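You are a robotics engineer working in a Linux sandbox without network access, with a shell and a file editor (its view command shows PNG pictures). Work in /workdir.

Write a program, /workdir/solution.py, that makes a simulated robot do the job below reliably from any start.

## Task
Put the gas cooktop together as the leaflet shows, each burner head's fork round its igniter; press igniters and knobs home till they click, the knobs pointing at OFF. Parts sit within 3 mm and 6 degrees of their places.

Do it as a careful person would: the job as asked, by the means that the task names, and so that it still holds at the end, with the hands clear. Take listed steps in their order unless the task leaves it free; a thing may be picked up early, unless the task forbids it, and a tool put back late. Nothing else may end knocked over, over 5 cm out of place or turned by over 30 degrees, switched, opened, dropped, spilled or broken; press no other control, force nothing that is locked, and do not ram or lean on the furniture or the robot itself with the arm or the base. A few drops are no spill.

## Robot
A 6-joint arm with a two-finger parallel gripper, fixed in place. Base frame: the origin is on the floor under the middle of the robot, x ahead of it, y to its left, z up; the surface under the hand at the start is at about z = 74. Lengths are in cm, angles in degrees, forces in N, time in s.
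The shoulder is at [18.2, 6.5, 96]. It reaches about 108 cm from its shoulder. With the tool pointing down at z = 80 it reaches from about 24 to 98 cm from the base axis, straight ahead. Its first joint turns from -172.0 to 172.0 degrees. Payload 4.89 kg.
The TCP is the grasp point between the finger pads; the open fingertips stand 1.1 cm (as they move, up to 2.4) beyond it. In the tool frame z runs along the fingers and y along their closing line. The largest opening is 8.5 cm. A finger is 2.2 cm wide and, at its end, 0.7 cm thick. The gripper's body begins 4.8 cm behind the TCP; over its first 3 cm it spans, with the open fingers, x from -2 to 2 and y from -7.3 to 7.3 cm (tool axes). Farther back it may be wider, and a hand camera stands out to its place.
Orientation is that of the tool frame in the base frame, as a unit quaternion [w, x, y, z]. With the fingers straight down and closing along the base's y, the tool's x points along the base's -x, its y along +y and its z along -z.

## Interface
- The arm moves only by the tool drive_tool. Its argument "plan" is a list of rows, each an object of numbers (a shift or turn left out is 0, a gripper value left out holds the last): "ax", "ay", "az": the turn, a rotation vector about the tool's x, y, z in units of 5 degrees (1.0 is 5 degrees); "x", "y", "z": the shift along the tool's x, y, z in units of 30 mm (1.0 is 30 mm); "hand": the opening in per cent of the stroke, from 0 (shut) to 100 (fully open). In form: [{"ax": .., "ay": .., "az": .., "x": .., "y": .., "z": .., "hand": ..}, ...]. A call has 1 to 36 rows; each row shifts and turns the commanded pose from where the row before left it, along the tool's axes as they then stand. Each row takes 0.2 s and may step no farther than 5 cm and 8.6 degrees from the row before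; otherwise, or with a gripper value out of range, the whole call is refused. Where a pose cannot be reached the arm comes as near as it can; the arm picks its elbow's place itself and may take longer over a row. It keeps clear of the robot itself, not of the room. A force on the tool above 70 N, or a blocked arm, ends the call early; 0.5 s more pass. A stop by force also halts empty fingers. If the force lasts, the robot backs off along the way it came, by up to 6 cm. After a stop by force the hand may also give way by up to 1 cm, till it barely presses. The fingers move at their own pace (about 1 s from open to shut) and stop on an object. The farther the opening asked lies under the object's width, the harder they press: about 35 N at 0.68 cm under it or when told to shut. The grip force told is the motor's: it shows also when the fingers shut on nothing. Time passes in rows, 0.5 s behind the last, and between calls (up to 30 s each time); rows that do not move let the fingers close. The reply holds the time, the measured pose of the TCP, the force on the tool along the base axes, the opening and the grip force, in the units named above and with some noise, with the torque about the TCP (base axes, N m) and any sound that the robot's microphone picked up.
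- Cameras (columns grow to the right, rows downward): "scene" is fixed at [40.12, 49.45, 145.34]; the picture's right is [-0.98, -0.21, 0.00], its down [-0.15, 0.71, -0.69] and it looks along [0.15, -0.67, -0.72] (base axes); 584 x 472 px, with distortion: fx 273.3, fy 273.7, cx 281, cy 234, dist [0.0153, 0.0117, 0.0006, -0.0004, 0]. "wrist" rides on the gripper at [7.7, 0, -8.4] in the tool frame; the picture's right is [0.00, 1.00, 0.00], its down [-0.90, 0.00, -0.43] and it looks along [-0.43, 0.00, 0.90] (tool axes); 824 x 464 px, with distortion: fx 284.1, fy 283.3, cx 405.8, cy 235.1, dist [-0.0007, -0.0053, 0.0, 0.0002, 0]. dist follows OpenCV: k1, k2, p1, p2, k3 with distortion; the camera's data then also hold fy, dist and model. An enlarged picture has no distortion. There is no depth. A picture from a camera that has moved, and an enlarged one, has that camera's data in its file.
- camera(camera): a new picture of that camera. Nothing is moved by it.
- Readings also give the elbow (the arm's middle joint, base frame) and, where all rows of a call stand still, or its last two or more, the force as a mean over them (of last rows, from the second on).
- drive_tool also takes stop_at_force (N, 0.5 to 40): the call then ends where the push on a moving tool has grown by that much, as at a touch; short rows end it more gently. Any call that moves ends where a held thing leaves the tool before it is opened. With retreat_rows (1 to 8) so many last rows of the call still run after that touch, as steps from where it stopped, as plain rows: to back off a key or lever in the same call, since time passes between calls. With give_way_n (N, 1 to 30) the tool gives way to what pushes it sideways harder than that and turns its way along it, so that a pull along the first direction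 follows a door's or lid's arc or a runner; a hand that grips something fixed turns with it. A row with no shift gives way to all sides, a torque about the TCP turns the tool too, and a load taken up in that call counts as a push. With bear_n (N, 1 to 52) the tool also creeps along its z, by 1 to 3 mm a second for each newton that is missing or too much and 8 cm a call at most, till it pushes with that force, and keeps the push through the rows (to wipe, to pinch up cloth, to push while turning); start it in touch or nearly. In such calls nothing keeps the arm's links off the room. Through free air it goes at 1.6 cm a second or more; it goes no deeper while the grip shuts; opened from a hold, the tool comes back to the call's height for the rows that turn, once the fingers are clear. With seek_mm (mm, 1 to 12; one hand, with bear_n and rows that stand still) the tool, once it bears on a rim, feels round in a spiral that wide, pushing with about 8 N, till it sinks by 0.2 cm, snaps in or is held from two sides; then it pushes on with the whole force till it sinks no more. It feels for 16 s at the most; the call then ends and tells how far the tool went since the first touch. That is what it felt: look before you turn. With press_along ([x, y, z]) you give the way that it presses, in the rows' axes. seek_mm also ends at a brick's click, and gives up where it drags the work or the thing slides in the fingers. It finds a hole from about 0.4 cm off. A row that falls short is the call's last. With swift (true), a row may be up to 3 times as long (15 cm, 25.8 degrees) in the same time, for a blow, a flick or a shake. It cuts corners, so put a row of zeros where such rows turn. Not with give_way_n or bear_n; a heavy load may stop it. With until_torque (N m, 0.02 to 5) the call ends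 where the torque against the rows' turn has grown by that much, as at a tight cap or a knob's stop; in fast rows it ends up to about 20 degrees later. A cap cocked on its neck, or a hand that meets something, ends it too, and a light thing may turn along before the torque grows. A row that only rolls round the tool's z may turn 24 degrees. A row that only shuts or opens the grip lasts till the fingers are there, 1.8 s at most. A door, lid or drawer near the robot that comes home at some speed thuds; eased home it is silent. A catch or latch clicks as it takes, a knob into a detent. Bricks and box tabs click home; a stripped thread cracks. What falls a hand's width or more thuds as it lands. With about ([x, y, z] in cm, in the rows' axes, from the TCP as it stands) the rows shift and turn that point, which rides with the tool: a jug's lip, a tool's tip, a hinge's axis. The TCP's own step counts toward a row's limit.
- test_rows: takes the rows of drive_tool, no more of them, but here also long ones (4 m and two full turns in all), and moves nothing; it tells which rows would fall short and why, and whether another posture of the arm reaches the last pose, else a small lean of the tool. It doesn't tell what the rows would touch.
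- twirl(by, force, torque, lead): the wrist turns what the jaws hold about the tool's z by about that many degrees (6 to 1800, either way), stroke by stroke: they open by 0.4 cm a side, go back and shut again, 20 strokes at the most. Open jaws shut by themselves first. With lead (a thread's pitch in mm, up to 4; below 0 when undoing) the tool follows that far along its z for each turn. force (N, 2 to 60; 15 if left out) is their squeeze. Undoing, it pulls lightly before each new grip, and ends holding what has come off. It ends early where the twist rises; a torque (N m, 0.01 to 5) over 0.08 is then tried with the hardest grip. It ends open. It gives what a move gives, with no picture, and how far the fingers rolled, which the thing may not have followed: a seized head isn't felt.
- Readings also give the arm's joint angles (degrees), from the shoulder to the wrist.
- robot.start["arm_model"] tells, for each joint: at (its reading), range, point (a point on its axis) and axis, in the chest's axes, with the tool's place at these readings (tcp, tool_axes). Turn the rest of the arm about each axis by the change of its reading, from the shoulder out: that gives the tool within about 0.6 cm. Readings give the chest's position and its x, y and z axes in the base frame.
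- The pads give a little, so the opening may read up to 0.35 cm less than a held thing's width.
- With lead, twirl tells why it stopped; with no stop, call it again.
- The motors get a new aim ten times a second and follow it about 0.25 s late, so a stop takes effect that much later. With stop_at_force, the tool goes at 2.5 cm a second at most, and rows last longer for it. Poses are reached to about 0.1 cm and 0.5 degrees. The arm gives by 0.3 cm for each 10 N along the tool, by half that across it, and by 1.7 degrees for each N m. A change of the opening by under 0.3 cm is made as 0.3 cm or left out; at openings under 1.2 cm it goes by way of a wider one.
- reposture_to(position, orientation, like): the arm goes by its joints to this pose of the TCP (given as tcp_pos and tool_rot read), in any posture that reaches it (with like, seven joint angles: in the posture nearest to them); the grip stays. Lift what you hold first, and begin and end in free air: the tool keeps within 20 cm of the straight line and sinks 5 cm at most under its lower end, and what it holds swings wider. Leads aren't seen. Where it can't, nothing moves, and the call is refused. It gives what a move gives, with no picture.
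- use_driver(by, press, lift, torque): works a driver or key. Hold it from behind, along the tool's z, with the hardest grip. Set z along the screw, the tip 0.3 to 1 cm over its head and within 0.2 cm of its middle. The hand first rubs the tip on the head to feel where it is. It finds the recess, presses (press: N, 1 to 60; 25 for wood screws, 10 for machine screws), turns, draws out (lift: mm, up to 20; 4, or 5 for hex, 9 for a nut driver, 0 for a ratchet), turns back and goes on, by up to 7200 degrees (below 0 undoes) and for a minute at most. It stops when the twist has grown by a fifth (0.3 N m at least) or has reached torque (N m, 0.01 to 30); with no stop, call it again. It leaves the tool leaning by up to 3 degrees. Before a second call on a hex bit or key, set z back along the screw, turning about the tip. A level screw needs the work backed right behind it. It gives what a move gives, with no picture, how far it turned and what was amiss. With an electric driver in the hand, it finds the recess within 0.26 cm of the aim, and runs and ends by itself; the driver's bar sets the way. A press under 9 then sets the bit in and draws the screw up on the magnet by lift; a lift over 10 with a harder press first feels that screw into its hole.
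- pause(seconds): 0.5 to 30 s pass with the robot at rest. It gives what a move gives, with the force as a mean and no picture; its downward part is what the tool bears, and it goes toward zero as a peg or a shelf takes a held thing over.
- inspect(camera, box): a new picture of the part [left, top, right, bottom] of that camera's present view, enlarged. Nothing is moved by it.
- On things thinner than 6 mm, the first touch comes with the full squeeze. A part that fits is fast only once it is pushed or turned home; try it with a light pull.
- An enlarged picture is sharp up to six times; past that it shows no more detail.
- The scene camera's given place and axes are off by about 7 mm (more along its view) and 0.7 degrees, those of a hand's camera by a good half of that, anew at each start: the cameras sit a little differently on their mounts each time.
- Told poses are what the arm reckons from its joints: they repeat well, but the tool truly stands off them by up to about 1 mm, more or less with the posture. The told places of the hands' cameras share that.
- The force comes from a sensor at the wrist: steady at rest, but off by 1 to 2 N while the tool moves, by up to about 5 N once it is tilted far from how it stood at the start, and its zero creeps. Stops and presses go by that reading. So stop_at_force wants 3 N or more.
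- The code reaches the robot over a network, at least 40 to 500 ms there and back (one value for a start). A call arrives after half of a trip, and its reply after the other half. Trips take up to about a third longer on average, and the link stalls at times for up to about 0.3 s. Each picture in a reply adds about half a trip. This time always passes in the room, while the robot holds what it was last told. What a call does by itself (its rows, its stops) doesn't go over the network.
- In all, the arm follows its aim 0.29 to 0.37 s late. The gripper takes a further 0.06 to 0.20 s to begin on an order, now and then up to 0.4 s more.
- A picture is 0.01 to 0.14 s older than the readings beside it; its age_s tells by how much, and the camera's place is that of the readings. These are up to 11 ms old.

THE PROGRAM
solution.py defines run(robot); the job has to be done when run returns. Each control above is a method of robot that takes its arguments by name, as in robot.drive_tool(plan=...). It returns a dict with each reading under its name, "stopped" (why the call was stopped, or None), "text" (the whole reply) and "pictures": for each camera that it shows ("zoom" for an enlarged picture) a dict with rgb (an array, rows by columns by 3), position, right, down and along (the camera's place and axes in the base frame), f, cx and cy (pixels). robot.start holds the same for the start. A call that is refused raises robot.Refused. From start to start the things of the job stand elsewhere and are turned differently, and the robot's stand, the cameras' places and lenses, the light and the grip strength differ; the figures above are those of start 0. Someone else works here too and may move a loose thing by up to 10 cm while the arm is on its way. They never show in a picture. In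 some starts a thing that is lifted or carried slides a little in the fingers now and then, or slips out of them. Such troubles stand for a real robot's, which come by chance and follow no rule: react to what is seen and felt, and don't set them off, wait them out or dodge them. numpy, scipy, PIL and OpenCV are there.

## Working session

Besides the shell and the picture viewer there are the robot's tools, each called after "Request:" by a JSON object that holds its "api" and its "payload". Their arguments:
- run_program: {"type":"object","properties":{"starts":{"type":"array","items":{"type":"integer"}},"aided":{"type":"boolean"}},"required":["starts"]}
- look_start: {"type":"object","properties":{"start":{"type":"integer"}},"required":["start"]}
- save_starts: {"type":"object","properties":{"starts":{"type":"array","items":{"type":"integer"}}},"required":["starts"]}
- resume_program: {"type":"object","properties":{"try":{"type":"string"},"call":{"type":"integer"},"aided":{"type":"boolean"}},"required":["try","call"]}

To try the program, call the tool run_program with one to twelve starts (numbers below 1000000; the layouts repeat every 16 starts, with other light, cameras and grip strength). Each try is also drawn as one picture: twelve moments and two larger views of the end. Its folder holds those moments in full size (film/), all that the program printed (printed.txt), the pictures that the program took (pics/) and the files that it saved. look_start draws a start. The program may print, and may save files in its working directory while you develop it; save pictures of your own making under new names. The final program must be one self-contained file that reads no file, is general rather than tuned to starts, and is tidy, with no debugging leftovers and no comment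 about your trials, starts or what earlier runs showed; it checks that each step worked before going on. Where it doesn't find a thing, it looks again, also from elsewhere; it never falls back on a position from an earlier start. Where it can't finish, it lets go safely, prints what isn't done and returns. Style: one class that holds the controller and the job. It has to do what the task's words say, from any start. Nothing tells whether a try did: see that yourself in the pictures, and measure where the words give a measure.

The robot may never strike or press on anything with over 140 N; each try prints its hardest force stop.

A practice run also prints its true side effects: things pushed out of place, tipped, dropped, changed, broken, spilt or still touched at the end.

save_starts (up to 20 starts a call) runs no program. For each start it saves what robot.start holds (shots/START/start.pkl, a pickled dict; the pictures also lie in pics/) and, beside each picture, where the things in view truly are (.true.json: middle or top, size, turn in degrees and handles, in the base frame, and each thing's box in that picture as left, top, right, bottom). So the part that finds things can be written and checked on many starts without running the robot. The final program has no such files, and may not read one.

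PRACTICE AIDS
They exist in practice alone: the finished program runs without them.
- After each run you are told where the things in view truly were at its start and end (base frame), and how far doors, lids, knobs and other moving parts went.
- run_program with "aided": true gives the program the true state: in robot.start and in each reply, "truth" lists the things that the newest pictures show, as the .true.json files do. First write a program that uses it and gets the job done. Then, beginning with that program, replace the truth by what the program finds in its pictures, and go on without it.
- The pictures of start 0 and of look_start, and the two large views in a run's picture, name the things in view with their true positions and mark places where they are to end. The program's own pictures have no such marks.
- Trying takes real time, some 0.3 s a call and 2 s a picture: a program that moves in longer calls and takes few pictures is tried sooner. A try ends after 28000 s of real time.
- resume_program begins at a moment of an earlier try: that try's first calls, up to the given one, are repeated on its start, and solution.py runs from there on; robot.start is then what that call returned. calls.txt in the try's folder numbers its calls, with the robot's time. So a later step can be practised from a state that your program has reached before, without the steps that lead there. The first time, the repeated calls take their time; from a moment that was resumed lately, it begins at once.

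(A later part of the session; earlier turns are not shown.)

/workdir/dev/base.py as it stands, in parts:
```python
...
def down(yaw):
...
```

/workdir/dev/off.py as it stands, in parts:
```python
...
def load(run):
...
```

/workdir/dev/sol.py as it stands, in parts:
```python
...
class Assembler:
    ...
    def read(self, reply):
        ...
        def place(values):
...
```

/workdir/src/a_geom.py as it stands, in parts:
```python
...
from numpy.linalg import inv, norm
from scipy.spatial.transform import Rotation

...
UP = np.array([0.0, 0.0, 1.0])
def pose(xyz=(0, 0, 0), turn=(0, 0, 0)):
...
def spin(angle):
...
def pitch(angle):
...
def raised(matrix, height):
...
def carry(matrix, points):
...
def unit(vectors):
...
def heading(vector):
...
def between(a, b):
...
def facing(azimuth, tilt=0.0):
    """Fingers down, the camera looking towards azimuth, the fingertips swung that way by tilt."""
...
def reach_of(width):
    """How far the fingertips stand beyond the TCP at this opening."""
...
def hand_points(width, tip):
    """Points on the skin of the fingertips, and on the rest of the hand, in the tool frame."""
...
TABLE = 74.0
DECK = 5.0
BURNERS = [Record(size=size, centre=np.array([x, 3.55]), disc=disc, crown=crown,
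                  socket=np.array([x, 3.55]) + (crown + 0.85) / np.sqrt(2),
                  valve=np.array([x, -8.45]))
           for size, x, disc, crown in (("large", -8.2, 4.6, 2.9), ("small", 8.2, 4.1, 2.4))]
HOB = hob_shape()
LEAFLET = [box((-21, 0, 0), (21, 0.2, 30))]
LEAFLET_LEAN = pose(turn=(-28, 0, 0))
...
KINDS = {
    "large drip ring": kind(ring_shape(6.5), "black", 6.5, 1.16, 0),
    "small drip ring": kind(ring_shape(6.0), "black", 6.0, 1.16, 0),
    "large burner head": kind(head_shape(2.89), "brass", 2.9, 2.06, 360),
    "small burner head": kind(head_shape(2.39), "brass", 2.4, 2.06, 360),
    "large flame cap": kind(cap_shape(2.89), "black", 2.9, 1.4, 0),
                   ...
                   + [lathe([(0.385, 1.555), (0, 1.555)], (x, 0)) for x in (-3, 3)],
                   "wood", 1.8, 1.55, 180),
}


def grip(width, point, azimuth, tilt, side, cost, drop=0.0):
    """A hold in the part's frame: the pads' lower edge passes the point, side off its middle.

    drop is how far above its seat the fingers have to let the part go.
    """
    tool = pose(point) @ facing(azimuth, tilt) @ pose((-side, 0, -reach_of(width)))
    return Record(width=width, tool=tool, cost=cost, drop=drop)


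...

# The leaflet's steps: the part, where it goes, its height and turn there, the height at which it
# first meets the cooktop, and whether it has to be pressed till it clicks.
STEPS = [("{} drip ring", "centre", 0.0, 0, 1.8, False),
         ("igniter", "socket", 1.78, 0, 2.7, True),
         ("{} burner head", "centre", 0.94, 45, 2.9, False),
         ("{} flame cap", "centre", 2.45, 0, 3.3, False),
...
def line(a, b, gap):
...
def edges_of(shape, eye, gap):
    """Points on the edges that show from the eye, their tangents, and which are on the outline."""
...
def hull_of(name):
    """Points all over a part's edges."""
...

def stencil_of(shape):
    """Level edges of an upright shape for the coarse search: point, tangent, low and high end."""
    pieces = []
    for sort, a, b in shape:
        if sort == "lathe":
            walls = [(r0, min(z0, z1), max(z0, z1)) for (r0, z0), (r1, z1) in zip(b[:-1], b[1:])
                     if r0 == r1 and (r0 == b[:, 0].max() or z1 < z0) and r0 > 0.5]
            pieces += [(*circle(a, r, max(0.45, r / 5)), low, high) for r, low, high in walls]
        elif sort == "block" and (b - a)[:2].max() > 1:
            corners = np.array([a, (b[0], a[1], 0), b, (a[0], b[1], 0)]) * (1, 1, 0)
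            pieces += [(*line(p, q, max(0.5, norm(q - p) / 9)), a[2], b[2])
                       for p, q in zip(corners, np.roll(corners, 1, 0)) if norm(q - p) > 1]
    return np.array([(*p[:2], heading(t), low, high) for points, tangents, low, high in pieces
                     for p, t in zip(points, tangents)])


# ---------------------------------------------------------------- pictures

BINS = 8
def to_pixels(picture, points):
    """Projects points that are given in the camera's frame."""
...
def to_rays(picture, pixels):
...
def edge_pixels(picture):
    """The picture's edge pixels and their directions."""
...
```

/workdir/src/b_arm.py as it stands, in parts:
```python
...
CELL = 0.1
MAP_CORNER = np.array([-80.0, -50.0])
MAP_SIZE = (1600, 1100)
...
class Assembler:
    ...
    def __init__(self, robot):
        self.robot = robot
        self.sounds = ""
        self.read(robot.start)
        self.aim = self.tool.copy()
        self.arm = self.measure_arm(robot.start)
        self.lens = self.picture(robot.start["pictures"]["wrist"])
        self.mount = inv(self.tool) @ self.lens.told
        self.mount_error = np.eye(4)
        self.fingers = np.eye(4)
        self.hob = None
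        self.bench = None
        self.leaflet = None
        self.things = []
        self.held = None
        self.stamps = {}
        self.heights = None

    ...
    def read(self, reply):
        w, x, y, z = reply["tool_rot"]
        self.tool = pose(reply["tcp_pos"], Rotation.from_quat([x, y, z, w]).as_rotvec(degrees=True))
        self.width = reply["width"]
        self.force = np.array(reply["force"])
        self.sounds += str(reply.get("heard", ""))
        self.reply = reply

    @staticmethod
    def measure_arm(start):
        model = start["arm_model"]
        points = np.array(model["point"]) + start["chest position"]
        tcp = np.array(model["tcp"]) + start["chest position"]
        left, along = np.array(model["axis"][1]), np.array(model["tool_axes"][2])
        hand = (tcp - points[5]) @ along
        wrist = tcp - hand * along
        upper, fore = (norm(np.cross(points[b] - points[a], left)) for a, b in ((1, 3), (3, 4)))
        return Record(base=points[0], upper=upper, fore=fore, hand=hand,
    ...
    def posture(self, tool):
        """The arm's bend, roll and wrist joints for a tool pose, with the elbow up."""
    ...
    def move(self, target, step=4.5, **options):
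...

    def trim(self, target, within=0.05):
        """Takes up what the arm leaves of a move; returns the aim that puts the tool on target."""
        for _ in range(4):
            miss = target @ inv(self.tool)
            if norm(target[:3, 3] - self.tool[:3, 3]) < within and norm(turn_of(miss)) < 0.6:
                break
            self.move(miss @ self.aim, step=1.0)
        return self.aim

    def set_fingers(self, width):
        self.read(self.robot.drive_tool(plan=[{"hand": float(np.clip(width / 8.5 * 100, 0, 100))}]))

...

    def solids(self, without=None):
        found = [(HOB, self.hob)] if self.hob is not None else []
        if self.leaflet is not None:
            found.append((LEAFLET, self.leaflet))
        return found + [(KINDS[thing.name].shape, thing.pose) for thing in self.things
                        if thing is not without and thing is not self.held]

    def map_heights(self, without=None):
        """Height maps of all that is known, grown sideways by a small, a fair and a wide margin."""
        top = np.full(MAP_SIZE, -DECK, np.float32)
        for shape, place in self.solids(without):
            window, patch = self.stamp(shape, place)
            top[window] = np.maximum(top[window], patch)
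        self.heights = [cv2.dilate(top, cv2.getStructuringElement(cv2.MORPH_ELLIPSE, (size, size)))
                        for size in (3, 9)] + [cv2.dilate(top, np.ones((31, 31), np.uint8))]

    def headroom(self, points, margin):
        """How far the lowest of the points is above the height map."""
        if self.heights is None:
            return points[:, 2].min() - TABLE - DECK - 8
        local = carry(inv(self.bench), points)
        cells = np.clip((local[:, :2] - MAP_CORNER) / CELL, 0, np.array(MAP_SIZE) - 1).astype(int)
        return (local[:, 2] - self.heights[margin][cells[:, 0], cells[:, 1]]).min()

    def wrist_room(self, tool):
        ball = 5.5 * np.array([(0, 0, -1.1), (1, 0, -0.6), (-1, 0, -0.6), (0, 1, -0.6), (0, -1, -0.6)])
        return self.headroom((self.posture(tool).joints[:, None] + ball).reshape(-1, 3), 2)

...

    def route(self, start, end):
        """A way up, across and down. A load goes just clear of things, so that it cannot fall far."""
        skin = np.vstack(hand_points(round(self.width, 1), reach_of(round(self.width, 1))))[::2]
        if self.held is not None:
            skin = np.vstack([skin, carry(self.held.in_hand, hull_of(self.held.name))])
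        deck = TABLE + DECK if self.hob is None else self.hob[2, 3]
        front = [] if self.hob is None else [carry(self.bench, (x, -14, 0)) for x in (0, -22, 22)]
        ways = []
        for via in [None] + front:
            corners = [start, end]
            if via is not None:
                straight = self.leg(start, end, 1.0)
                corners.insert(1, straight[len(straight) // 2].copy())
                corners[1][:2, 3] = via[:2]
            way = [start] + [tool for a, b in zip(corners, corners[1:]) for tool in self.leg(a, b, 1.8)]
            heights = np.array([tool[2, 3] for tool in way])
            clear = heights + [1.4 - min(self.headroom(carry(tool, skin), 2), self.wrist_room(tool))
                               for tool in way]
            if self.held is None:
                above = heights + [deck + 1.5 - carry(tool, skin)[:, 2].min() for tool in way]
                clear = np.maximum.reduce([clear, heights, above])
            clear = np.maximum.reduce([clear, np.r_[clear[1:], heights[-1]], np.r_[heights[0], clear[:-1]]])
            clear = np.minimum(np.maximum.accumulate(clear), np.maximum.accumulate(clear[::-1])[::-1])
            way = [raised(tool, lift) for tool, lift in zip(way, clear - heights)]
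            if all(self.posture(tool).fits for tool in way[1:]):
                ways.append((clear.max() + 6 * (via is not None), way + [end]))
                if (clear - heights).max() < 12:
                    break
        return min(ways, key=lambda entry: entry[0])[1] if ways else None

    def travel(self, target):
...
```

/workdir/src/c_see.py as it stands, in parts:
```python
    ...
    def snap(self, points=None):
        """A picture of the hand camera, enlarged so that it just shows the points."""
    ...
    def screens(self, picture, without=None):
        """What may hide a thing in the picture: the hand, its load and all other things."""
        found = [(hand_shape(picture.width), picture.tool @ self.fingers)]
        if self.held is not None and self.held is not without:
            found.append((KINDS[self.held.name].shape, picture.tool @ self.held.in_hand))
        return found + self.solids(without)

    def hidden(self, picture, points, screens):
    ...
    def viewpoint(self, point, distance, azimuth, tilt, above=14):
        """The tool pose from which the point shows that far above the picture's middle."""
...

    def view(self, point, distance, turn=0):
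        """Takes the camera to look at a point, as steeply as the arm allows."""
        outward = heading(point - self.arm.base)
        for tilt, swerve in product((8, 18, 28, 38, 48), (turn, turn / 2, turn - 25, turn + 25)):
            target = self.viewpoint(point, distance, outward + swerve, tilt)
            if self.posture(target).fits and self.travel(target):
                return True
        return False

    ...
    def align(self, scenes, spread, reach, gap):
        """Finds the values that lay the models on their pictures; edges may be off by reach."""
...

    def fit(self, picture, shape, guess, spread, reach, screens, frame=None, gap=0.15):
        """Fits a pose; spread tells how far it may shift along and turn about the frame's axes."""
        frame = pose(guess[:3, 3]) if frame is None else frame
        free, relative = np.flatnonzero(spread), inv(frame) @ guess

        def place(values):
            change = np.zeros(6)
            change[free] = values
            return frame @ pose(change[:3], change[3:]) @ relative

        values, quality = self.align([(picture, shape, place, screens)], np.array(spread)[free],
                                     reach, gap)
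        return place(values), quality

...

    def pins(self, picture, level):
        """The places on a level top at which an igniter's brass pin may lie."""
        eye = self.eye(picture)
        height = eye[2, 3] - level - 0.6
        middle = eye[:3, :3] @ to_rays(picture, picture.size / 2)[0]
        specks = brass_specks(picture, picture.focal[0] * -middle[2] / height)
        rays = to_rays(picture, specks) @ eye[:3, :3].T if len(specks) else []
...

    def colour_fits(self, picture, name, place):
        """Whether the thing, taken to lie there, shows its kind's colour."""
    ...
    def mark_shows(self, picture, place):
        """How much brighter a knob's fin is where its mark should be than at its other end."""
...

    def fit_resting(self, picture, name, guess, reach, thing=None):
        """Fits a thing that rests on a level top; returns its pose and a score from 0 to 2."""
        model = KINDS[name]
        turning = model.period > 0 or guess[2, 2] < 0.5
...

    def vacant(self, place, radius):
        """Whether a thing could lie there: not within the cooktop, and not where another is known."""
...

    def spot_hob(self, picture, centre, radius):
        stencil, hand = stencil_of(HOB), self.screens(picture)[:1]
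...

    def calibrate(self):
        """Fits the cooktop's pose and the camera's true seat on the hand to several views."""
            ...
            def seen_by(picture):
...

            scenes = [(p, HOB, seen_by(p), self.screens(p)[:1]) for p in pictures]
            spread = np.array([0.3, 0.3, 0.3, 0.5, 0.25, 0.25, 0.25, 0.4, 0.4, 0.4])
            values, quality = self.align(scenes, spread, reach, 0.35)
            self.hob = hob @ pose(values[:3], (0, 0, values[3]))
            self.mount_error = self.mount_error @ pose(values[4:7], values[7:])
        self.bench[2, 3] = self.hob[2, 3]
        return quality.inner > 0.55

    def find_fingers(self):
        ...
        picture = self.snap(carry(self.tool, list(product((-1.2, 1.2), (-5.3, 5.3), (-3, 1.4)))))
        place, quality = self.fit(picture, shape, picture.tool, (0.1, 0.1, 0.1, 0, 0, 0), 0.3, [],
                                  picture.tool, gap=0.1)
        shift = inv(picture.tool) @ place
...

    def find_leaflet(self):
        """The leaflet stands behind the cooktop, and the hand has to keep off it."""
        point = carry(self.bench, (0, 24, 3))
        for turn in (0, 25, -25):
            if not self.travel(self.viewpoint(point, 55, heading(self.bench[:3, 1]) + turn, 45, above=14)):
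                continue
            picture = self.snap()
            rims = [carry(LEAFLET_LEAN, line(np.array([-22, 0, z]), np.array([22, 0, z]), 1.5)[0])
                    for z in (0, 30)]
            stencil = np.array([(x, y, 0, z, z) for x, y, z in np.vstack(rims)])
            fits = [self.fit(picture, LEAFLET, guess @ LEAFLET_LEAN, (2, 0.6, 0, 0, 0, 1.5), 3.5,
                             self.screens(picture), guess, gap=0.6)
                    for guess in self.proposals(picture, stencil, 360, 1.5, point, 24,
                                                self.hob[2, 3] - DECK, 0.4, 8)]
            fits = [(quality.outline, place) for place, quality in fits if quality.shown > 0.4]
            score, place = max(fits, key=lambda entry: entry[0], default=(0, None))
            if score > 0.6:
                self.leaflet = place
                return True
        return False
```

```bash
cd /workdir && python3 -c "
import json
d=json.load(open('shots/0/pics/'+__import__('os').listdir('shots/0/pics')[0].split('.')[0]+'.true.json'))
print({k:v for k,v in d.items() if k!='things'})
for t in d['things'][:20]: print(t)
" | cut -c1-330; dev/lg.sh 014_start0 98 122; dev/lg.sh 014_start0 265 285
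```

```text
{'time_s': 0.0}
{'name': 'two-burner cooktop body', 'centre': [65.8, -28.5, 77.6], 'size': [34.2, 24.7, 7.3], 'yaw': -135.0, 'tilt': 0, 'foot_top_z': [74.0, 81.3], 'box': [356, 178, 623, 405]}
{'name': 'large drip ring', 'centre': [82.5, 16.3, 74.6], 'size': [13.0, 13.0, 1.2], 'yaw': -15.0, 'tilt': 0, 'foot_top_z': [74.0, 75.2], 'box': [671, 342, 746, 391]}
{'name': 'large burner head', 'centre': [83.6, -6.7, 75.0], 'size': [7.2, 5.8, 2.1], 'yaw': 146.0, 'tilt': 0, 'foot_top_z': [74.0, 76.1]}
{'name': 'large flame cap', 'centre': [68.0, 9.8, 74.7], 'size': [5.8, 5.8, 1.4], 'yaw': -135.0, 'tilt': 0, 'foot_top_z': [74.0, 75.4], 'box': [690, 296, 730, 324]}
{'name': 'pan support', 'centre': [96.0, -0.4, 76.7], 'size': [15.1, 15.1, 5.4], 'yaw': 44.0, 'tilt': 0, 'foot_top_z': [74.0, 79.4], 'box': [551, 409, 632, 453]}
{'name': 'chrome bezel', 'centre': [71.9, 0.1, 74.4], 'size': [5.0, 5.0, 0.8], 'yaw': 148.0, 'tilt': 0, 'foot_top_z': [74.0, 74.8], 'box': [628, 313, 660, 338]}
{'name': 'small drip ring', 'centre': [21.6, -38.8, 74.6], 'size': [12.0, 12.0, 1.2], 'yaw': 72.0, 'tilt': 0, 'foot_top_z': [74.0, 75.2], 'box': [392, -15, 484, 14]}
{'name': 'small burner head', 'centre': [58.1, -52.7, 75.0], 'size': [6.2, 4.8, 2.1], 'yaw': 33.0, 'tilt': 0, 'foot_top_z': [74.0, 76.1], 'box': [314, 242, 353, 279]}
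{'name': 'small flame cap', 'centre': [52.2, -47.5, 74.7], 'size': [4.8, 4.8, 1.4], 'yaw': -17.0, 'tilt': 0, 'foot_top_z': [74.0, 75.4], 'box': [350, 208, 384, 240]}
{'name': 'pan support', 'centre': [36.6, -54.1, 76.7], 'size': [15.1, 15.1, 5.4], 'yaw': 87.0, 'tilt': 0, 'foot_top_z': [74.0, 79.4], 'box': [219, 18, 369, 175]}
{'name': 'chrome bezel', 'centre': [39.4, -34.5, 74.4], 'size': [5.0, 5.0, 0.8], 'yaw': 5.0, 'tilt': 0, 'foot_top_z': [74.0, 74.8], 'box': [446, 108, 487, 151]}
{'name': 'gas knob', 'centre': [65.6, -3.8, 75.5], 'size': [3.8, 3.8, 3.0], 'yaw': 21.0, 'tilt': 0, 'foot_top_z': [74.0, 77.0], 'box': [621, 286, 659, 313]}
{'name': 'white igniter', 'centre': [56.9, -13.1, 74.6], 'size': [1.2, 1.2, 2.9], 'yaw': -63.0, 'tilt': 90, 'foot_top_z': [74.0, 75.2], 'box': [585, 246, 605, 258]}
{'name': 'gas knob', 'centre': [46.9, -22.9, 75.5], 'size': [3.8, 3.8, 3.0], 'yaw': -40.0, 'tilt': 0, 'foot_top_z': [74.0, 77.0], 'box': [530, 173, 566, 205]}
{'name': 'white igniter', 'centre': [53.7, -15.2, 74.6], 'size': [1.2, 1.2, 2.9], 'yaw': 155.0, 'tilt': 90, 'foot_top_z': [74.0, 75.2], 'box': [580, 225, 595, 241]}
{'name': 'igniter holder', 'centre': [50.7, -9.5, 74.8], 'size': [11.0, 3.6, 1.6], 'yaw': -135.0, 'tilt': 0, 'foot_top_z': [74.0, 75.6], 'box': [601, 178, 666, 249]}
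   fit#98 small drip ring d=(-0.00 0.04 0.01|0.1 -0.0 0.0) o0.99 i0.95 s0.77
#98 seated True
#98 install ==== small small drip ring True t=168 cpu=32
#98 plan igniter at (-4.49 -16.74 -4.41|55.9 -76.8 55.9) cost 1.5 tilt 45->45 open 3.0 seat
   fit#100 igniter d=(0.07 0.02 0.10|-0.4 -0.0 -0.0) o1.00 i1.00 s1.00
   #103 {'stop_at_force': 5} stop: None F [-0.6, 1.0, 0.2] T [-0.08, -0.01, 0.03] w 3.04 z 76.76 {}
#104 take (True, 'w', 1.21)
   fit#106 hob d=(-0.02 -0.02 0.01|0.0 0.0 -0.0) o0.94 i0.91 s0.20
   fit#107 igniter d=(-0.07 0.01 -0.00|0.3 0.3 -0.0) o1.00 i0.98 s1.00
   #113 {'stop_at_force': 4} stop: stopped in row 5: touch F [0.2, -1.8, 0.3] T [0.21, -0.08, -0.06] w 1.21 z 83.37 {}
   #114 {'bear_n': 5, 'press_along': [-0.71, 0.01, 0.71]} stop: None F [1.7, -0.8, 5.5] T [0.32, -0.12, -0.12] w 1.21 z 83.34 {'mean force': [0.31, -1.1, 3.97]}
   bear (5, 0) {} sank 0.03 part (-5.64 6.27 2.71|-0.2 0.2 45.0) 
   #115 {'bear_n': 8, 'press_along': [-0.71, 0.01, 0.71], 'seek_mm': 3} stop: stopped in row 8: it sank and bears again, or is held from two sides F [0.5, -1.0, 2.5] T [0.17, 0.0, 0.01] w 1.21 z 82.7 {'mean force': [0.84, -0.3, 6.04], 'the tool went since the 
   bear (8, 3) {} sank 0.64 part (-5.64 6.32 2.07|-0.5 -0.1 45.5) 
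   #116 {'bear_n': 14, 'press_along': [-0.71, 0.01, 0.71]} stop: None F [-0.7, 0.7, 12.8] T [0.4, -0.06, 0.0] w 1.21 z 82.56 {'mean force': [-0.16, 0.21, 11.86], 'heard': 'snap'}
   bear (14,) {'rows': 10} sank 0.14 part (-5.68 6.34 1.94|-0.5 0.2 45.5) 
   #117 {'seconds': 0.5} stop: None F [-0.8, 0.6, 12.9] T [0.42, -0.05, -0.01] w 1.21 z 82.56 {'mean force': [-0.78, 0.62, 12.91]}
#117 press_home (True, 'snap')
   release part at (-5.68 6.34 1.94|-0.5 0.2 45.5) F [-0.8  0.6 12.9] w 1.21
#120 set_down True
   fit#121 igniter d=(0.04 0.04 0.10|-0.1 -0.1 -0.0) o1.00 i1.00 s1.00
#121 seated True
#121 install ==== large igniter True t=203 cpu=33
#121 plan igniter at (-0.72 -18.60 -4.41|-54.8 -77.4 -54.8) cost 2.8 tilt 0->0 open 3.0 STAGE (9.56 -24.30 -4.40|119.1 -16.0 119.1)
   fit#265 pan support d=(-0.04 -0.09 0.06|0.1 0.1 -0.1) o0.93 i0.82 s0.99
#265 seated True
#265 install ==== small pan support True t=445 cpu=43
#265 plan bezel at (-24.61 -15.92 -5.02|0.0 0.0 134.7) cost 0.5 tilt 0->0 open 6.8 seat
   fit#267 bezel d=(-0.04 0.01 0.05|0.0 0.0 -0.0) o1.00 i1.00 s1.00
   #270 {'stop_at_force': 5} stop: None F [-0.4, 0.9, 0.7] T [-0.12, -0.07, 0.01] w 6.85 z 76.33 {}
#272 take (True, 'w', 4.84)
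   #273 {} stop: stopped in row 5: the held thing left the tool F [-0.3, 0.5, -0.9] T [-0.06, -0.03, 0.0] w 1.71 z 82.66 {}
#273 set_down False
#273 DROP bezel at (-21.45 -14.59 1.45|-0.1 -0.1 117.1)
#283 scan [((1.6), 'small flame cap'), ((1.77), 'bezel'), ((1.05), 'knob'), ((1.08), 'knob')]
   fit#284 knob d=(0.08 0.09 0.00|0.0 0.0 1.6) o0.44 i0.25 s1.00
   fit#284 small flame cap d=(0.04 0.02 0.03|0.0 0.0 0.0) o0.74 i0.44 s1.00
   fit#284 bezel d=(0.06 0.04 -0.02|0.0 0.0 0.0) o0.92 i0.96 s1.00
#284 note missing []
#284 plan bezel at (-24.68 -15.90 -5.02|0.0 0.0 134.7) cost 0.5 tilt 0->0 open 6.8 seat
```

```bash
cd /workdir && cp -r src src_v1 && python3 - <<'P'
import re
s=open('src/a_geom.py').read()

# move the edge helpers before the kit's grips, so that grips can be checked against the hulls
i=s.index('def grip(width'); j=s.index("# The leaflet's steps")
s=s[:i]+s[j:]
s=s.replace('''        "wood", 1.8, 1.55, 180),
}


# The''','''        "wood", 1.8, 1.55, 180),
}

# The''')
s=s.replace('''180),
}


# The leaflet''','''180),
}

# The leaflet''')

old=s[s.index('def stencil_of'):s.index('# ---------------------------------------------------------------- pictures')]
new=old.rstrip()+'''


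def middle_of(name):
    """The middle of a part's height on its axis."""
    return np.array([0, 0, (hull_of(name)[:, 2].min() + hull_of(name)[:, 2].max()) / 2])


def turned(stencil, period, step):
    """An upright stencil at each turn, as (attitude, stencil)."""
    return [(spin(turn), np.column_stack([stencil[:, :2] @ spin(turn)[:2, :2].T, stencil[:, 2] + turn,
                                          stencil[:, 3:]]))
            for turn in np.arange(0, max(period, 1), step)]


@lru_cache(maxsize=None)
def aspects_of(name):
    """A part's edges from all sides, as (attitude, points, tangents) for an eye straight above."""
    model, aspects = KINDS[name], []
    for tilt in range(0, 181 if model.radius < 5 else 85, 12):
        count = 1 + int(model.period * np.sin(np.radians(tilt)) / 25)
        for turn in np.arange(count) * model.period / count:
            attitude = pitch(tilt) @ spin(turn) @ pose(-middle_of(name))
            points, tangents, outline = edges_of(model.shape, carry(inv(attitude), 36 * UP), 0.2)
            picks = np.concatenate([group[::1 + len(group) // 32]
                                    for group in map(np.flatnonzero, (outline, ~outline))])
            aspects.append((attitude, carry(attitude, points[picks]), tangents[picks] @ attitude[:3, :3].T))
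    return aspects


def tumbled(name, sight):
    """A part's stencils in all attitudes, about its middle, for an eye in the direction sight."""
    lean = pose(turn=unit(np.cross(UP, sight)) * between(UP, sight))
    stencils = []
    for (attitude, points, tangents), turn in product(aspects_of(name), range(0, 360, 15)):
        frame = lean @ spin(turn)
        points, tangents = carry(frame, points), carry(frame, tangents)
        slopes = heading((tangents - tangents[:, 2:] * sight / sight[2]).T)
        stencils.append((frame @ attitude, np.column_stack([points[:, :2], slopes, points[:, [2, 2]]])))
    return stencils


def laid_flat(name, place, level):
    """The pose in which a part that lies about like this rests on a level top."""
    model = KINDS[name]
    middle = carry(place, middle_of(name))
    guide = np.argmax(np.abs(model.rest[0, :3]))
    flat = spin(heading(place[:3, guide] * model.rest[0, guide])) @ model.rest
    return pose((*(middle - carry(flat, middle_of(name)))[:2], level)) @ flat


# ---------------------------------------------------------------- grips


def grip(width, point, azimuth, tilt, side, cost, depth=0.0, drop=0.0):
    """A hold in the part's frame: the point lies depth behind the pads' end, side off their middle.

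    drop is how far above its seat the fingers have to let the part go.
    """
    tool = pose(point) @ facing(azimuth, tilt) @ pose((-side, 0, depth - reach_of(width)))
    return Record(width=width, tool=tool, tilt=tilt, cost=cost, drop=drop)


def upright_grips(width, at, low, azimuths, slide, cost=0.0, drop=0.0):
    """Holds from above; a tilted pad keeps its lower corner at the height low."""
    grips = []
    for azimuth, tilt in product(azimuths, (0, 10, -10, 20, -20, 30, -30, 40, -40)):
        side = slide * np.sign(tilt)
        height = low + (1.1 - abs(side)) * abs(np.sin(np.radians(tilt)))
        grips.append(grip(width, (*at, height), azimuth, tilt, side, cost + abs(tilt) / 15, drop=drop))
    return grips


def righting_grips(width, height, azimuths):
    """Holds across the rim from the side or from below, for a part that has fallen over."""
    return [grip(width, (0, 0, height), azimuth, sign * tilt, side, abs(side) - depth + 1, depth)
            for azimuth, sign, tilt in product(azimuths, (1, -1), (50, 65, 80, 95, 110, 120))
            for side, depth in ((0, 0.9), (0, 0.4), (0.8, 0.35), (-0.8, 0.35))]


def igniter_grips():
    """Slanting holds that serve lying and standing, and steep ones to move it while it lies."""
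    grips = []
    for slant, height in product((30, 35, 40, 45, 50), (0.35, 0.55)):
        side = 0.48 / np.cos(np.radians(slant)) - 1.1
        cost = abs(slant - 35) / 25 + 2 * (height - 0.35)
        grips += [grip(1.19, (0, 0, height), 180, slant, side, cost),
                  grip(1.19, (0, 0, height), 0, -slant, -side, cost + 0.5)]
    for lean, way in product((0, 15, -15, 30, -30), (1, -1)):
        side, depth = 0.6 * np.sign(lean), 0.48 - 0.5 * abs(np.sin(np.radians(lean)))
        grips.append(grip(1.19, (-depth, 0, 0.75), 90 + 90 * way, way * (90 + lean), way * side,
                          abs(lean) / 30))
        endwise = grip(2.9, (0, 0, 0), 90 * way, lean, 0, 4 + abs(lean) / 30, depth=0.25)
        endwise.tool = pose((0, 0, 0.55), (0, 90, 0)) @ endwise.tool
        grips.append(endwise)
    return grips


def clear_of(name, grips):
    """The grips in which the fingers meet the part with their pads only."""
    def clear(hold):
        x, y, z = np.abs(carry(inv(hold.tool), hull_of(name)) + (0, 0, 10)).T
        return not ((x < 1.3) & (y > hold.width / 2 + 0.03) & (z < 10.1 + reach_of(hold.width))).any()
    return list(filter(clear, grips))


ALL_ROUND = range(0, 360, 15)
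GRIPS = {"igniter": igniter_grips(),
         "pan support": (upright_grips(0.66, (3.3, 0), 4.1, (0, 180), 0)
                         + upright_grips(0.66, (5.6, 0), 4.4, (0, 180), 0, cost=2.5)),
         "bezel": upright_grips(5.0, (0, 0), 0.13, (0,), 0.6) + righting_grips(5.0, 0.38, (0,)),
         "knob": (upright_grips(1.16, (0, 0), 1.78, (90, 270), 0)
                  + upright_grips(3.78, (0, 0), 0.3, ALL_ROUND[::2], 0.3, cost=1.5)
                  + righting_grips(3.78, 0.84, ALL_ROUND))}
for burner in BURNERS:
    across, head = 2 * burner.crown, burner.size + " burner head"
    GRIPS[burner.size + " drip ring"] = upright_grips(1.92, (0, burner.disc + 0.94), 0.38, (0, 180), 0.4,
                                                      drop=0.52)
    GRIPS[head] = clear_of(head, upright_grips(across, (0, 0), 0.95, ALL_ROUND, 0.3)
                           + upright_grips(across, (0, 0), 1.47, (75, 105, 255, 285), 0.9, cost=2.5)
                           + righting_grips(across, 1.44, ALL_ROUND))
    GRIPS[burner.size + " flame cap"] = (upright_grips(across, (0, 0), 0.62, (0,), 0.6)
                                         + righting_grips(across, 0.84, (0,)))

'''
s=s.replace(old,new)
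s=s.replace('from scipy.spatial.transform import Rotation','from scipy.spatial import cKDTree\nfrom scipy.spatial.transform import Rotation')
open('src/a_geom.py','w').write(s)
P
cd src && python3 -c "
import time; t=time.time()
from a_geom import *
print(time.time()-t)
for n,g in GRIPS.items(): print(n,len(g))
for n in ('large burner head','small burner head'):
  print(sorted(set(int(round(heading(g.tool[:3,1]))-90)%360 for g in GRIPS[n] if g.tilt==0)))
for n in KINDS:
  t=time.time(); a=aspects_of(n); print(n,len(a),np.mean([len(x[1]) for x in a]),round(time.time()-t,1))
p=pose((3,4,75),(0,0,30))@KINDS['igniter'].rest@spin(77); print(np.round(laid_flat('igniter',p,74),2),np.round(pose((3,4,74),(0,0,30))@KINDS['igniter'].rest,2))
"
```

```text
0.5869557857513428
igniter 40
pan support 36
bezel 57
knob 1278
large drip ring 18
large burner head 730
large flame cap 57
small drip ring 18
small burner head 642
small flame cap 57
[0, 15, 30, 45, 75, 105, 135, 150, 165, 180, 195, 210, 225, 255, 285, 315, 330, 345]
[0, 15, 30, 75, 105, 150, 165, 180, 195, 210, 255, 285, 330, 345]
large drip ring 8 62.375 0.0
small drip ring 8 62.375 0.0
large burner head 144 58.645833333333336 0.3
small burner head 144 58.31944444444444 0.3
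large flame cap 16 55.8125 0.0
small flame cap 16 56.0 0.0
igniter 16 43.5625 0.0
pan support 22 63.13636363636363 0.2
bezel 16 58.25 0.0
knob 144 56.13194444444444 0.1
holder 78 52.243589743589745 0.0
[[ 0.   -0.5  -0.87  2.61]
 [ 0.    0.87 -0.5   3.78]
 [ 1.    0.    0.   74.6 ]
 [ 0.    0.    0.    1.  ]] [[ 0.   -0.5  -0.87  2.61]
 [ 0.    0.87 -0.5   3.78]
 [ 1.    0.    0.   74.6 ]
 [ 0.    0.    0.    1.  ]]/workdir/src/a_geom.py:275: RuntimeWarning: divide by zero encountered in scalar divide
  spread = np.degrees(np.arccos(min(1, r0 / norm(o[:2]))))
```

```bash
cd /workdir && python3 - <<'P'
s=open('src/a_geom.py').read()
s=s.replace("np.arccos(min(1, r0 / norm(o[:2])))","np.arccos(r0 / max(r0, norm(o[:2])))")
open('src/a_geom.py','w').write(s)

s=open('src/c_see.py').read()
def swap(a,b,new):
    global s
    i=s.index(a); j=s.index(b,i) if b else len(s)
    s=s[:i]+new+s[j:]

swap('    def view(self','    @staticmethod\n    def around','''    def view(self, point, distance, turn=0, tilts=(8, 18, 28, 38, 48)):
        """Takes the camera to look at a point, with the first of the tilts that the arm allows."""
        outward = heading(point - self.arm.base)
        self.map_heights()
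        for tilt, swerve in product(tilts, (turn, turn / 2, turn - 25, turn + 25)):
            target = self.viewpoint(point, distance, outward + swerve, tilt)
            if self.posture(target).fits and self.room(target, self.skin()) > 1 and self.travel(target):
                return True
        return False

''')

swap('    def fit(self, picture','    def pins(','''    def fit(self, views, shape, guess, spread, reach, frame, gap=0.15):
        """Fits a pose to (picture, screens) pairs.

        spread tells how far it may shift along and turn about the frame's axes.
        """
        free, relative = np.flatnonzero(spread), inv(frame) @ guess

        def place(values):
            change = np.zeros(6)
            change[free] = values
            return frame @ pose(change[:3], change[3:]) @ relative

        scenes = [(picture, shape, place, screens) for picture, screens in views]
        values, quality = self.align(scenes, np.array(spread)[free], reach, gap)
        return place(values), quality

    def fit_part(self, pictures, name, guess, spread, reach, thing=None, frame=None):
        """Fits a part's pose; returns it and a score from 0 to 2."""
        model = KINDS[name]
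        frame = pose(carry(guess, middle_of(name))) if frame is None else frame
        views = [(picture, self.screens(picture, thing)) for picture in pictures]
        place, quality = self.fit(views, model.shape, guess, spread, reach, frame, 0.035 * model.radius + 0.025)
        if name == "knob" and sum(self.mark_shows(picture, place) for picture in pictures) < -0.05:
            place = place @ spin(180)
        plausible = (quality.outline > 0.3 and quality.shown > 0.3
                     and (thing is not None or self.colour_fits(pictures[0], name, place)))
        return place, (quality.outline + quality.inner) * plausible

    def fit_resting(self, picture, name, guess, reach, thing=None):
        """Fits a part that rests on a level top."""
        model = KINDS[name]
        turning = model.period > 0 or guess[2, 2] < 0.5
        spread = (reach / 2, reach / 2, 0.04, 0, 0, min(8, 25 * reach / model.radius) * turning)
        return self.fit_part([picture], name, guess, spread, reach, thing)

    # ------------------------------------------------------------ searching a picture

    def strange_edges(self, picture):
        """The rays to the edges that no known thing explains, and to points a little along them."""
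        eye, (hand, *solids) = self.eye(picture), self.screens(picture)
        pixels, directions = edge_pixels(picture)
        rays = [to_rays(picture, p) @ eye[:3, :3].T for p in (pixels, pixels + directions)]
        keep = (rays[0][:, 2] < -0.2) & ~self.hidden(picture, eye[:3, 3] + 25 * rays[0], [hand])

        def key(pixels, directions):
            double = np.radians(2 * heading(directions.T))
            return np.column_stack([pixels / (1.5 + picture.focal[0] / 500), np.cos(double), np.sin(double)])

        for shape, place in solids:
            seen = inv(eye) @ place
            points, tangents, _ = edges_of(shape, inv(seen)[:3, 3], 0.12)
            a, b = (to_pixels(picture, carry(seen, p)) for p in (points, points + 0.01 * tangents))
            keep &= cKDTree(key(a, b - a)).query(key(pixels, directions), distance_upper_bound=1)[0] > 1
        return [ray[keep] for ray in rays]

    def proposals(self, picture, stencils, centre, radius, cell, count):
        """The poses, at the centre's height, in which the stencils meet most edges, as (share, pose)."""
        if not hasattr(picture, "edges"):
            picture.edges, picture.layers = self.strange_edges(picture), {}
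        pad, span = int(max(12, norm(stencils[0][1][:, :2], axis=1).max() + 1) / cell), int(2 * radius / cell)
        corner, eye = centre[:2] - radius - pad * cell, self.eye(picture)[:3, 3]
        layers = picture.layers.setdefault((cell, span, *corner), {})

        def layer(floor):
            if floor not in layers:
                a, b = (eye[:2] + ray[:, :2] / ray[:, 2:] * (floor * 0.3 - eye[2]) for ray in picture.edges)
                cells = np.round((a - corner) / cell).astype(int)
                on = ((cells >= 0) & (cells < span + 2 * pad)).all(1)
                maps = np.zeros((BINS, span + 2 * pad, span + 2 * pad), np.float32)
                for lean in (-0.25, 0.25):
                    bins = np.round(heading((b - a).T) / 180 * BINS + lean).astype(int) % BINS
                    maps[bins[on], cells[on, 0], cells[on, 1]] = 1
                maps = np.array([np.maximum(m, 0.7 * cv2.dilate(m, np.ones((3, 3)))) for m in maps])
                layers[floor] = (100 * (maps - 0.7 * maps.mean(0))).astype(np.int8)
            return layers[floor]

        best, winner = np.full((span, span), -1, np.float32), np.zeros((span, span), int)
        for index, (_, rows) in enumerate(stencils):
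            rows = (rows + (0, 0, 0, centre[2], centre[2])) / (cell, cell, 180 / BINS, 0.3, 0.3)
            total = np.zeros((span, span), np.int16)
            for i, j, k, low, high in np.round(rows).astype(int).tolist():
                window = (k % BINS, slice(pad + i, pad + i + span), slice(pad + j, pad + j + span))
                total += layer(low)[window] if low == high else np.maximum(layer(low)[window],
                                                                            layer(high)[window])
            share = total / np.float32(100 * len(rows))
            winner[share > best] = index
            best = np.maximum(best, share)
        peaks = np.argwhere((best == cv2.dilate(best, np.ones((9, 9)))) & (best > 0.22))
        peaks = sorted(map(tuple, peaks), key=lambda peak: -best[peak])[:count]
        return [(best[peak], pose((*(corner + np.add(peak, pad) * cell), centre[2])) @ stencils[winner[peak]][0])
                for peak in peaks]

''')

swap('    def fit_resting(self, picture, name, guess, reach, thing=None):\n        """Fits a thing that rests','    def vacant(','''    def lying_igniters(self, picture, level):
        """The poses on a level top in which an igniter would give the picture's colours."""
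        guesses = [pin @ spin(turn) @ KINDS["igniter"].rest for pin in self.pins(picture, level)
                   if self.vacant(pin, 0.3) for turn in range(0, 360, 24)]
        return [guess for guess in guesses if self.colour_fits(picture, "igniter", guess)]

    def scan(self, picture, centre, radius):
        """What the picture seems to show lying flat on the table, as (score, name, pose)."""
        found = []
        for name, model in KINDS.items():
            if name == "igniter":
                guesses = self.lying_igniters(picture, centre[2])
            else:
                stencils = turned(stencil_of(model.shape), model.period, 3 if model.period < 360 else 12)
                guesses = [guess for _, guess in self.proposals(picture, stencils, centre, radius, 0.2,
                                                                model.count + 4)]
            for guess in guesses:
                if self.vacant(guess, model.radius):
                    place, score = self.fit_resting(picture, name, guess, 0.5)
                    if score > 1.05:
                        found.append((score, name, place))
        return found

    def fit_fallen(self, pictures, name, guess, spread, reach):
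        """Fits a part that may lie anyhow; spread is across the first line of sight, along it, and in turn."""
        middle = carry(guess, middle_of(name))
        sight = self.eye(pictures[0])[:3, 3] - middle
        frame = pose(middle, unit(np.cross(UP, sight)) * between(UP, sight))
        across, along, turn = spread
        return self.fit_part(pictures, name, guess, (across, across, along, turn, turn, turn), reach, frame=frame)

    def scan_fallen(self, picture, name, centre, radius):
        """Where the picture seems to show the part in any attitude and at any height, as (score, pose)."""
        stencils = tumbled(name, self.eye(picture)[:3, 3] - centre)
        cell, guesses = max(0.15, KINDS[name].radius / 15), []
        for height in (1.5, 4, 6.5, 9):
            guesses += self.proposals(picture, stencils, centre + height * UP, radius, cell, 8)
        guesses = [guess for _, guess in sorted(guesses, key=lambda entry: -entry[0])[:24]]
        if name == "igniter":
            guesses += [guess for height in (0, DECK + 0.4)
                        for guess in self.lying_igniters(picture, centre[2] + height)]
        fits = [self.fit_fallen([picture], name, guess, (0.2, 1.0, 5), 0.5) for guess in guesses]
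        return sorted(((score, place) for place, score in fits if score > 0.8), key=lambda entry: -entry[0])

    def attitudes(self, picture, name, middle):
        """The few poses near that middle which explain a close picture best."""
        cell, guesses = max(0.08, KINDS[name].radius / 18), []
        for stencil in tumbled(name, self.eye(picture)[:3, 3] - middle):
            guesses += self.proposals(picture, [stencil], middle, 2, cell, 1)
        guesses.sort(key=lambda entry: -entry[0])
        fits = [self.fit_fallen([picture], name, guess, (0.15, 1.0, 5), 0.4) for _, guess in guesses[:40]]
        best = []
        for place, score in sorted(fits, key=lambda entry: -entry[1]):
            axes = (2,) if KINDS[name].period == 0 else (0, 2)
            if score > 0.9 and all(max(between(place[:3, k], other[:3, k]) for k in axes) > 10 for other in best):
                best.append(place)
        return best[:5]

''')

swap('    def spot_hob(','    def calibrate(','''    def move_hob(self, place):
        for thing in self.things:
            if thing.seat:
                thing.pose = place @ inv(self.hob) @ thing.pose
        self.hob = place

    def find_hob(self):
        """Looks round from above the table until the cooktop shows."""
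        stencils = turned(stencil_of(HOB)[::2], 360, 2.5)
        for azimuth in (0, -40, 40, -80, 80):
            point = carry(spin(azimuth), (75, 0, TABLE))
            if not self.travel(self.viewpoint(point, 50, azimuth, 30, above=12)):
                continue
            picture = self.snap()
            for _, guess in self.proposals(picture, stencils, point + DECK * UP, 55, 0.4, 3):
                screens = self.screens(picture)[:1] + [(KINDS[thing.name].shape, guess @ thing.seat.place)
                                                       for thing in self.things if thing.seat]
                place, quality = self.fit([(picture, screens)], HOB, guess, (0.4, 0.4, 0.5, 0, 0, 1.2), 1.0,
                                          guess, gap=0.4)
                if quality.inner > 0.55 and quality.shown > 0.3:
                    self.move_hob(place)
                    return True
        return False

''')
s=s.replace('''            scenes = [(p, HOB, seen_by(p), self.screens(p)[:1]) for p in pictures]''','''            scenes = [(p, HOB, seen_by(p), self.screens(p, HOB)) for p in pictures]''')
s=s.replace('''            self.hob = hob @ pose(values[:3], (0, 0, values[3]))
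            self.mount_error = self.mount_error @ pose(values[4:7], values[7:])
        self.bench[2, 3] = self.hob[2, 3]
''','''            self.move_hob(hob @ pose(values[:3], (0, 0, values[3])))
            self.mount_error = self.mount_error @ pose(values[4:7], values[7:])
''')
s=s.replace('''        place, quality = self.fit(picture, shape, picture.tool, (0.1, 0.1, 0.1, 0, 0, 0), 0.3, [],
                                  picture.tool, gap=0.1)''','''        place, quality = self.fit([(picture, [])], shape, picture.tool, (0.1, 0.1, 0.1, 0, 0, 0), 0.3,
                                  picture.tool, gap=0.1)''')
swap('    def find_leaflet(',None,'''    def find_leaflet(self):
        """The leaflet stands behind the cooktop; where it does not show, the hand keeps off that area."""
        point = carry(self.bench, (0, 24, -DECK))
        rims = [carry(LEAFLET_LEAN, line(np.array([-22, 0, z]), np.array([22, 0, z]), 1.5)[0]) for z in (0, 30)]
        stencils = turned(np.array([(x, y, 0, z, z) for x, y, z in np.vstack(rims)]), 360, 1.5)
        for turn in (0, 25, -25):
            if not self.travel(self.viewpoint(point + 8 * UP, 55, heading(self.bench[:3, 1]) + turn, 45)):
                continue
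            picture = self.snap()
            fits = [self.fit([(picture, self.screens(picture))], LEAFLET, guess @ LEAFLET_LEAN,
                             (2, 0.6, 0, 0, 0, 1.5), 3.5, guess, gap=0.6)
                    for _, guess in self.proposals(picture, stencils, point, 24, 0.4, 8)]
            fits = [(quality.outline, place) for place, quality in fits if quality.shown > 0.4]
            score, place = max(fits, key=lambda entry: entry[0], default=(0, None))
            if score > 0.6:
                self.fixtures = [(LEAFLET, place)]
                return
        self.fixtures = [(LEAFLET, self.bench @ pose((x, 15, -DECK)) @ LEAFLET_LEAN) for x in (-10, 10)]
''')
s=s.replace('''        """What may hide a thing in the picture: the hand, its load and all other things."""''','''        """What may hide a thing in the picture: the hand, its load and all else but that thing."""''')
open('src/c_see.py','w').write(s)

s=open('src/b_arm.py').read()
s=s.replace('''        self.leaflet = None
        self.things = []
''','''        self.fixtures = []
        self.things = []
        self.strays = []
        self.ground = None
''')
swap('    def trim(','    def set_fingers','''    def descend(self, target, heights, **options):
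        """Comes down on a pose in stages, each making up for what the arm left of the one before."""
        return all(self.move(self.aim @ inv(self.tool) @ raised(target, height), **options) for height in heights)

    def rise(self, height):
        return self.move(raised(self.aim, height), step=2.0)

''')
swap('    def solids(','    def map_heights','''    def solids(self, without=None):
        found = [] if self.hob is None or without is HOB else [(HOB, self.hob)]
        return found + self.fixtures + [(KINDS[thing.name].shape, thing.pose) for thing in self.things
                                        if thing is not without and thing is not self.held]

''')
swap('    def headroom(','    def wrist_room','''    def clearances(self, points, margin):
        """How far each point is above the height map."""
        if self.heights is None:
            return points[:, 2] - TABLE - DECK - 8
        local = carry(inv(self.bench), points)
        cells = np.clip((local[:, :2] - MAP_CORNER) / CELL, 0, np.array(MAP_SIZE) - 1).astype(int)
        return local[:, 2] - self.heights[margin][cells[:, 0], cells[:, 1]]

    def headroom(self, points, margin):
        return self.clearances(points, margin).min()

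''')
swap('    def route(','        deck = TABLE','''    def skin(self):
        """Points on the hand and on its load, in the tool frame."""
        width = round(self.width, 1)
        load = [] if self.held is None else [carry(self.held.in_hand, hull_of(self.held.name))]
        return np.vstack([points[::2] for points in hand_points(width, reach_of(width))] + load)

    def room(self, tool, skin):
        return min(self.headroom(carry(tool, skin), 2), self.wrist_room(tool))

    def route(self, start, end):
        """A way up, across and down. A load goes just clear of things, so that it cannot fall far."""
        skin = self.skin()
''')
s=s.replace('''            clear = heights + [1.4 - min(self.headroom(carry(tool, skin), 2), self.wrist_room(tool))
                               for tool in way]''','''            clear = heights + [1.4 - self.room(tool, skin) for tool in way]''')
open('src/b_arm.py','w').write(s)
P
grep -n "bench" src/*.py | cut -c1-170
```

```text
src/b_arm.py:25:        self.bench = None
src/b_arm.py:127:        """A patch of the height map, in the bench's frame, for one shape."""
src/b_arm.py:128:        local = inv(self.bench) @ place
src/b_arm.py:159:        local = carry(inv(self.bench), points)
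src/b_arm.py:190:        front = [] if self.hob is None else [carry(self.bench, (x, -14, 0)) for x in (0, -22, 22)]
src/c_see.py:418:        point = carry(self.bench, (0, 24, -DECK))
src/c_see.py:422:            if not self.travel(self.viewpoint(point + 8 * UP, 55, heading(self.bench[:3, 1]) + turn, 45)):
src/c_see.py:433:        self.fixtures = [(LEAFLET, self.bench @ pose((x, 15, -DECK)) @ LEAFLET_LEAN) for x in (-10, 10)]
src/d_job.py:40:        return [carry(self.bench, (x, y, -DECK)) for x, y in spots]
src/d_job.py:82:        known = carry(inv(self.bench), self.ground)[:, :2].astype(np.float32)
src/d_job.py:84:        spots = [carry(self.bench, (x, y, -DECK)) for x, y in product(range(-48, 49, 3), range(-24, 13, 3))
```

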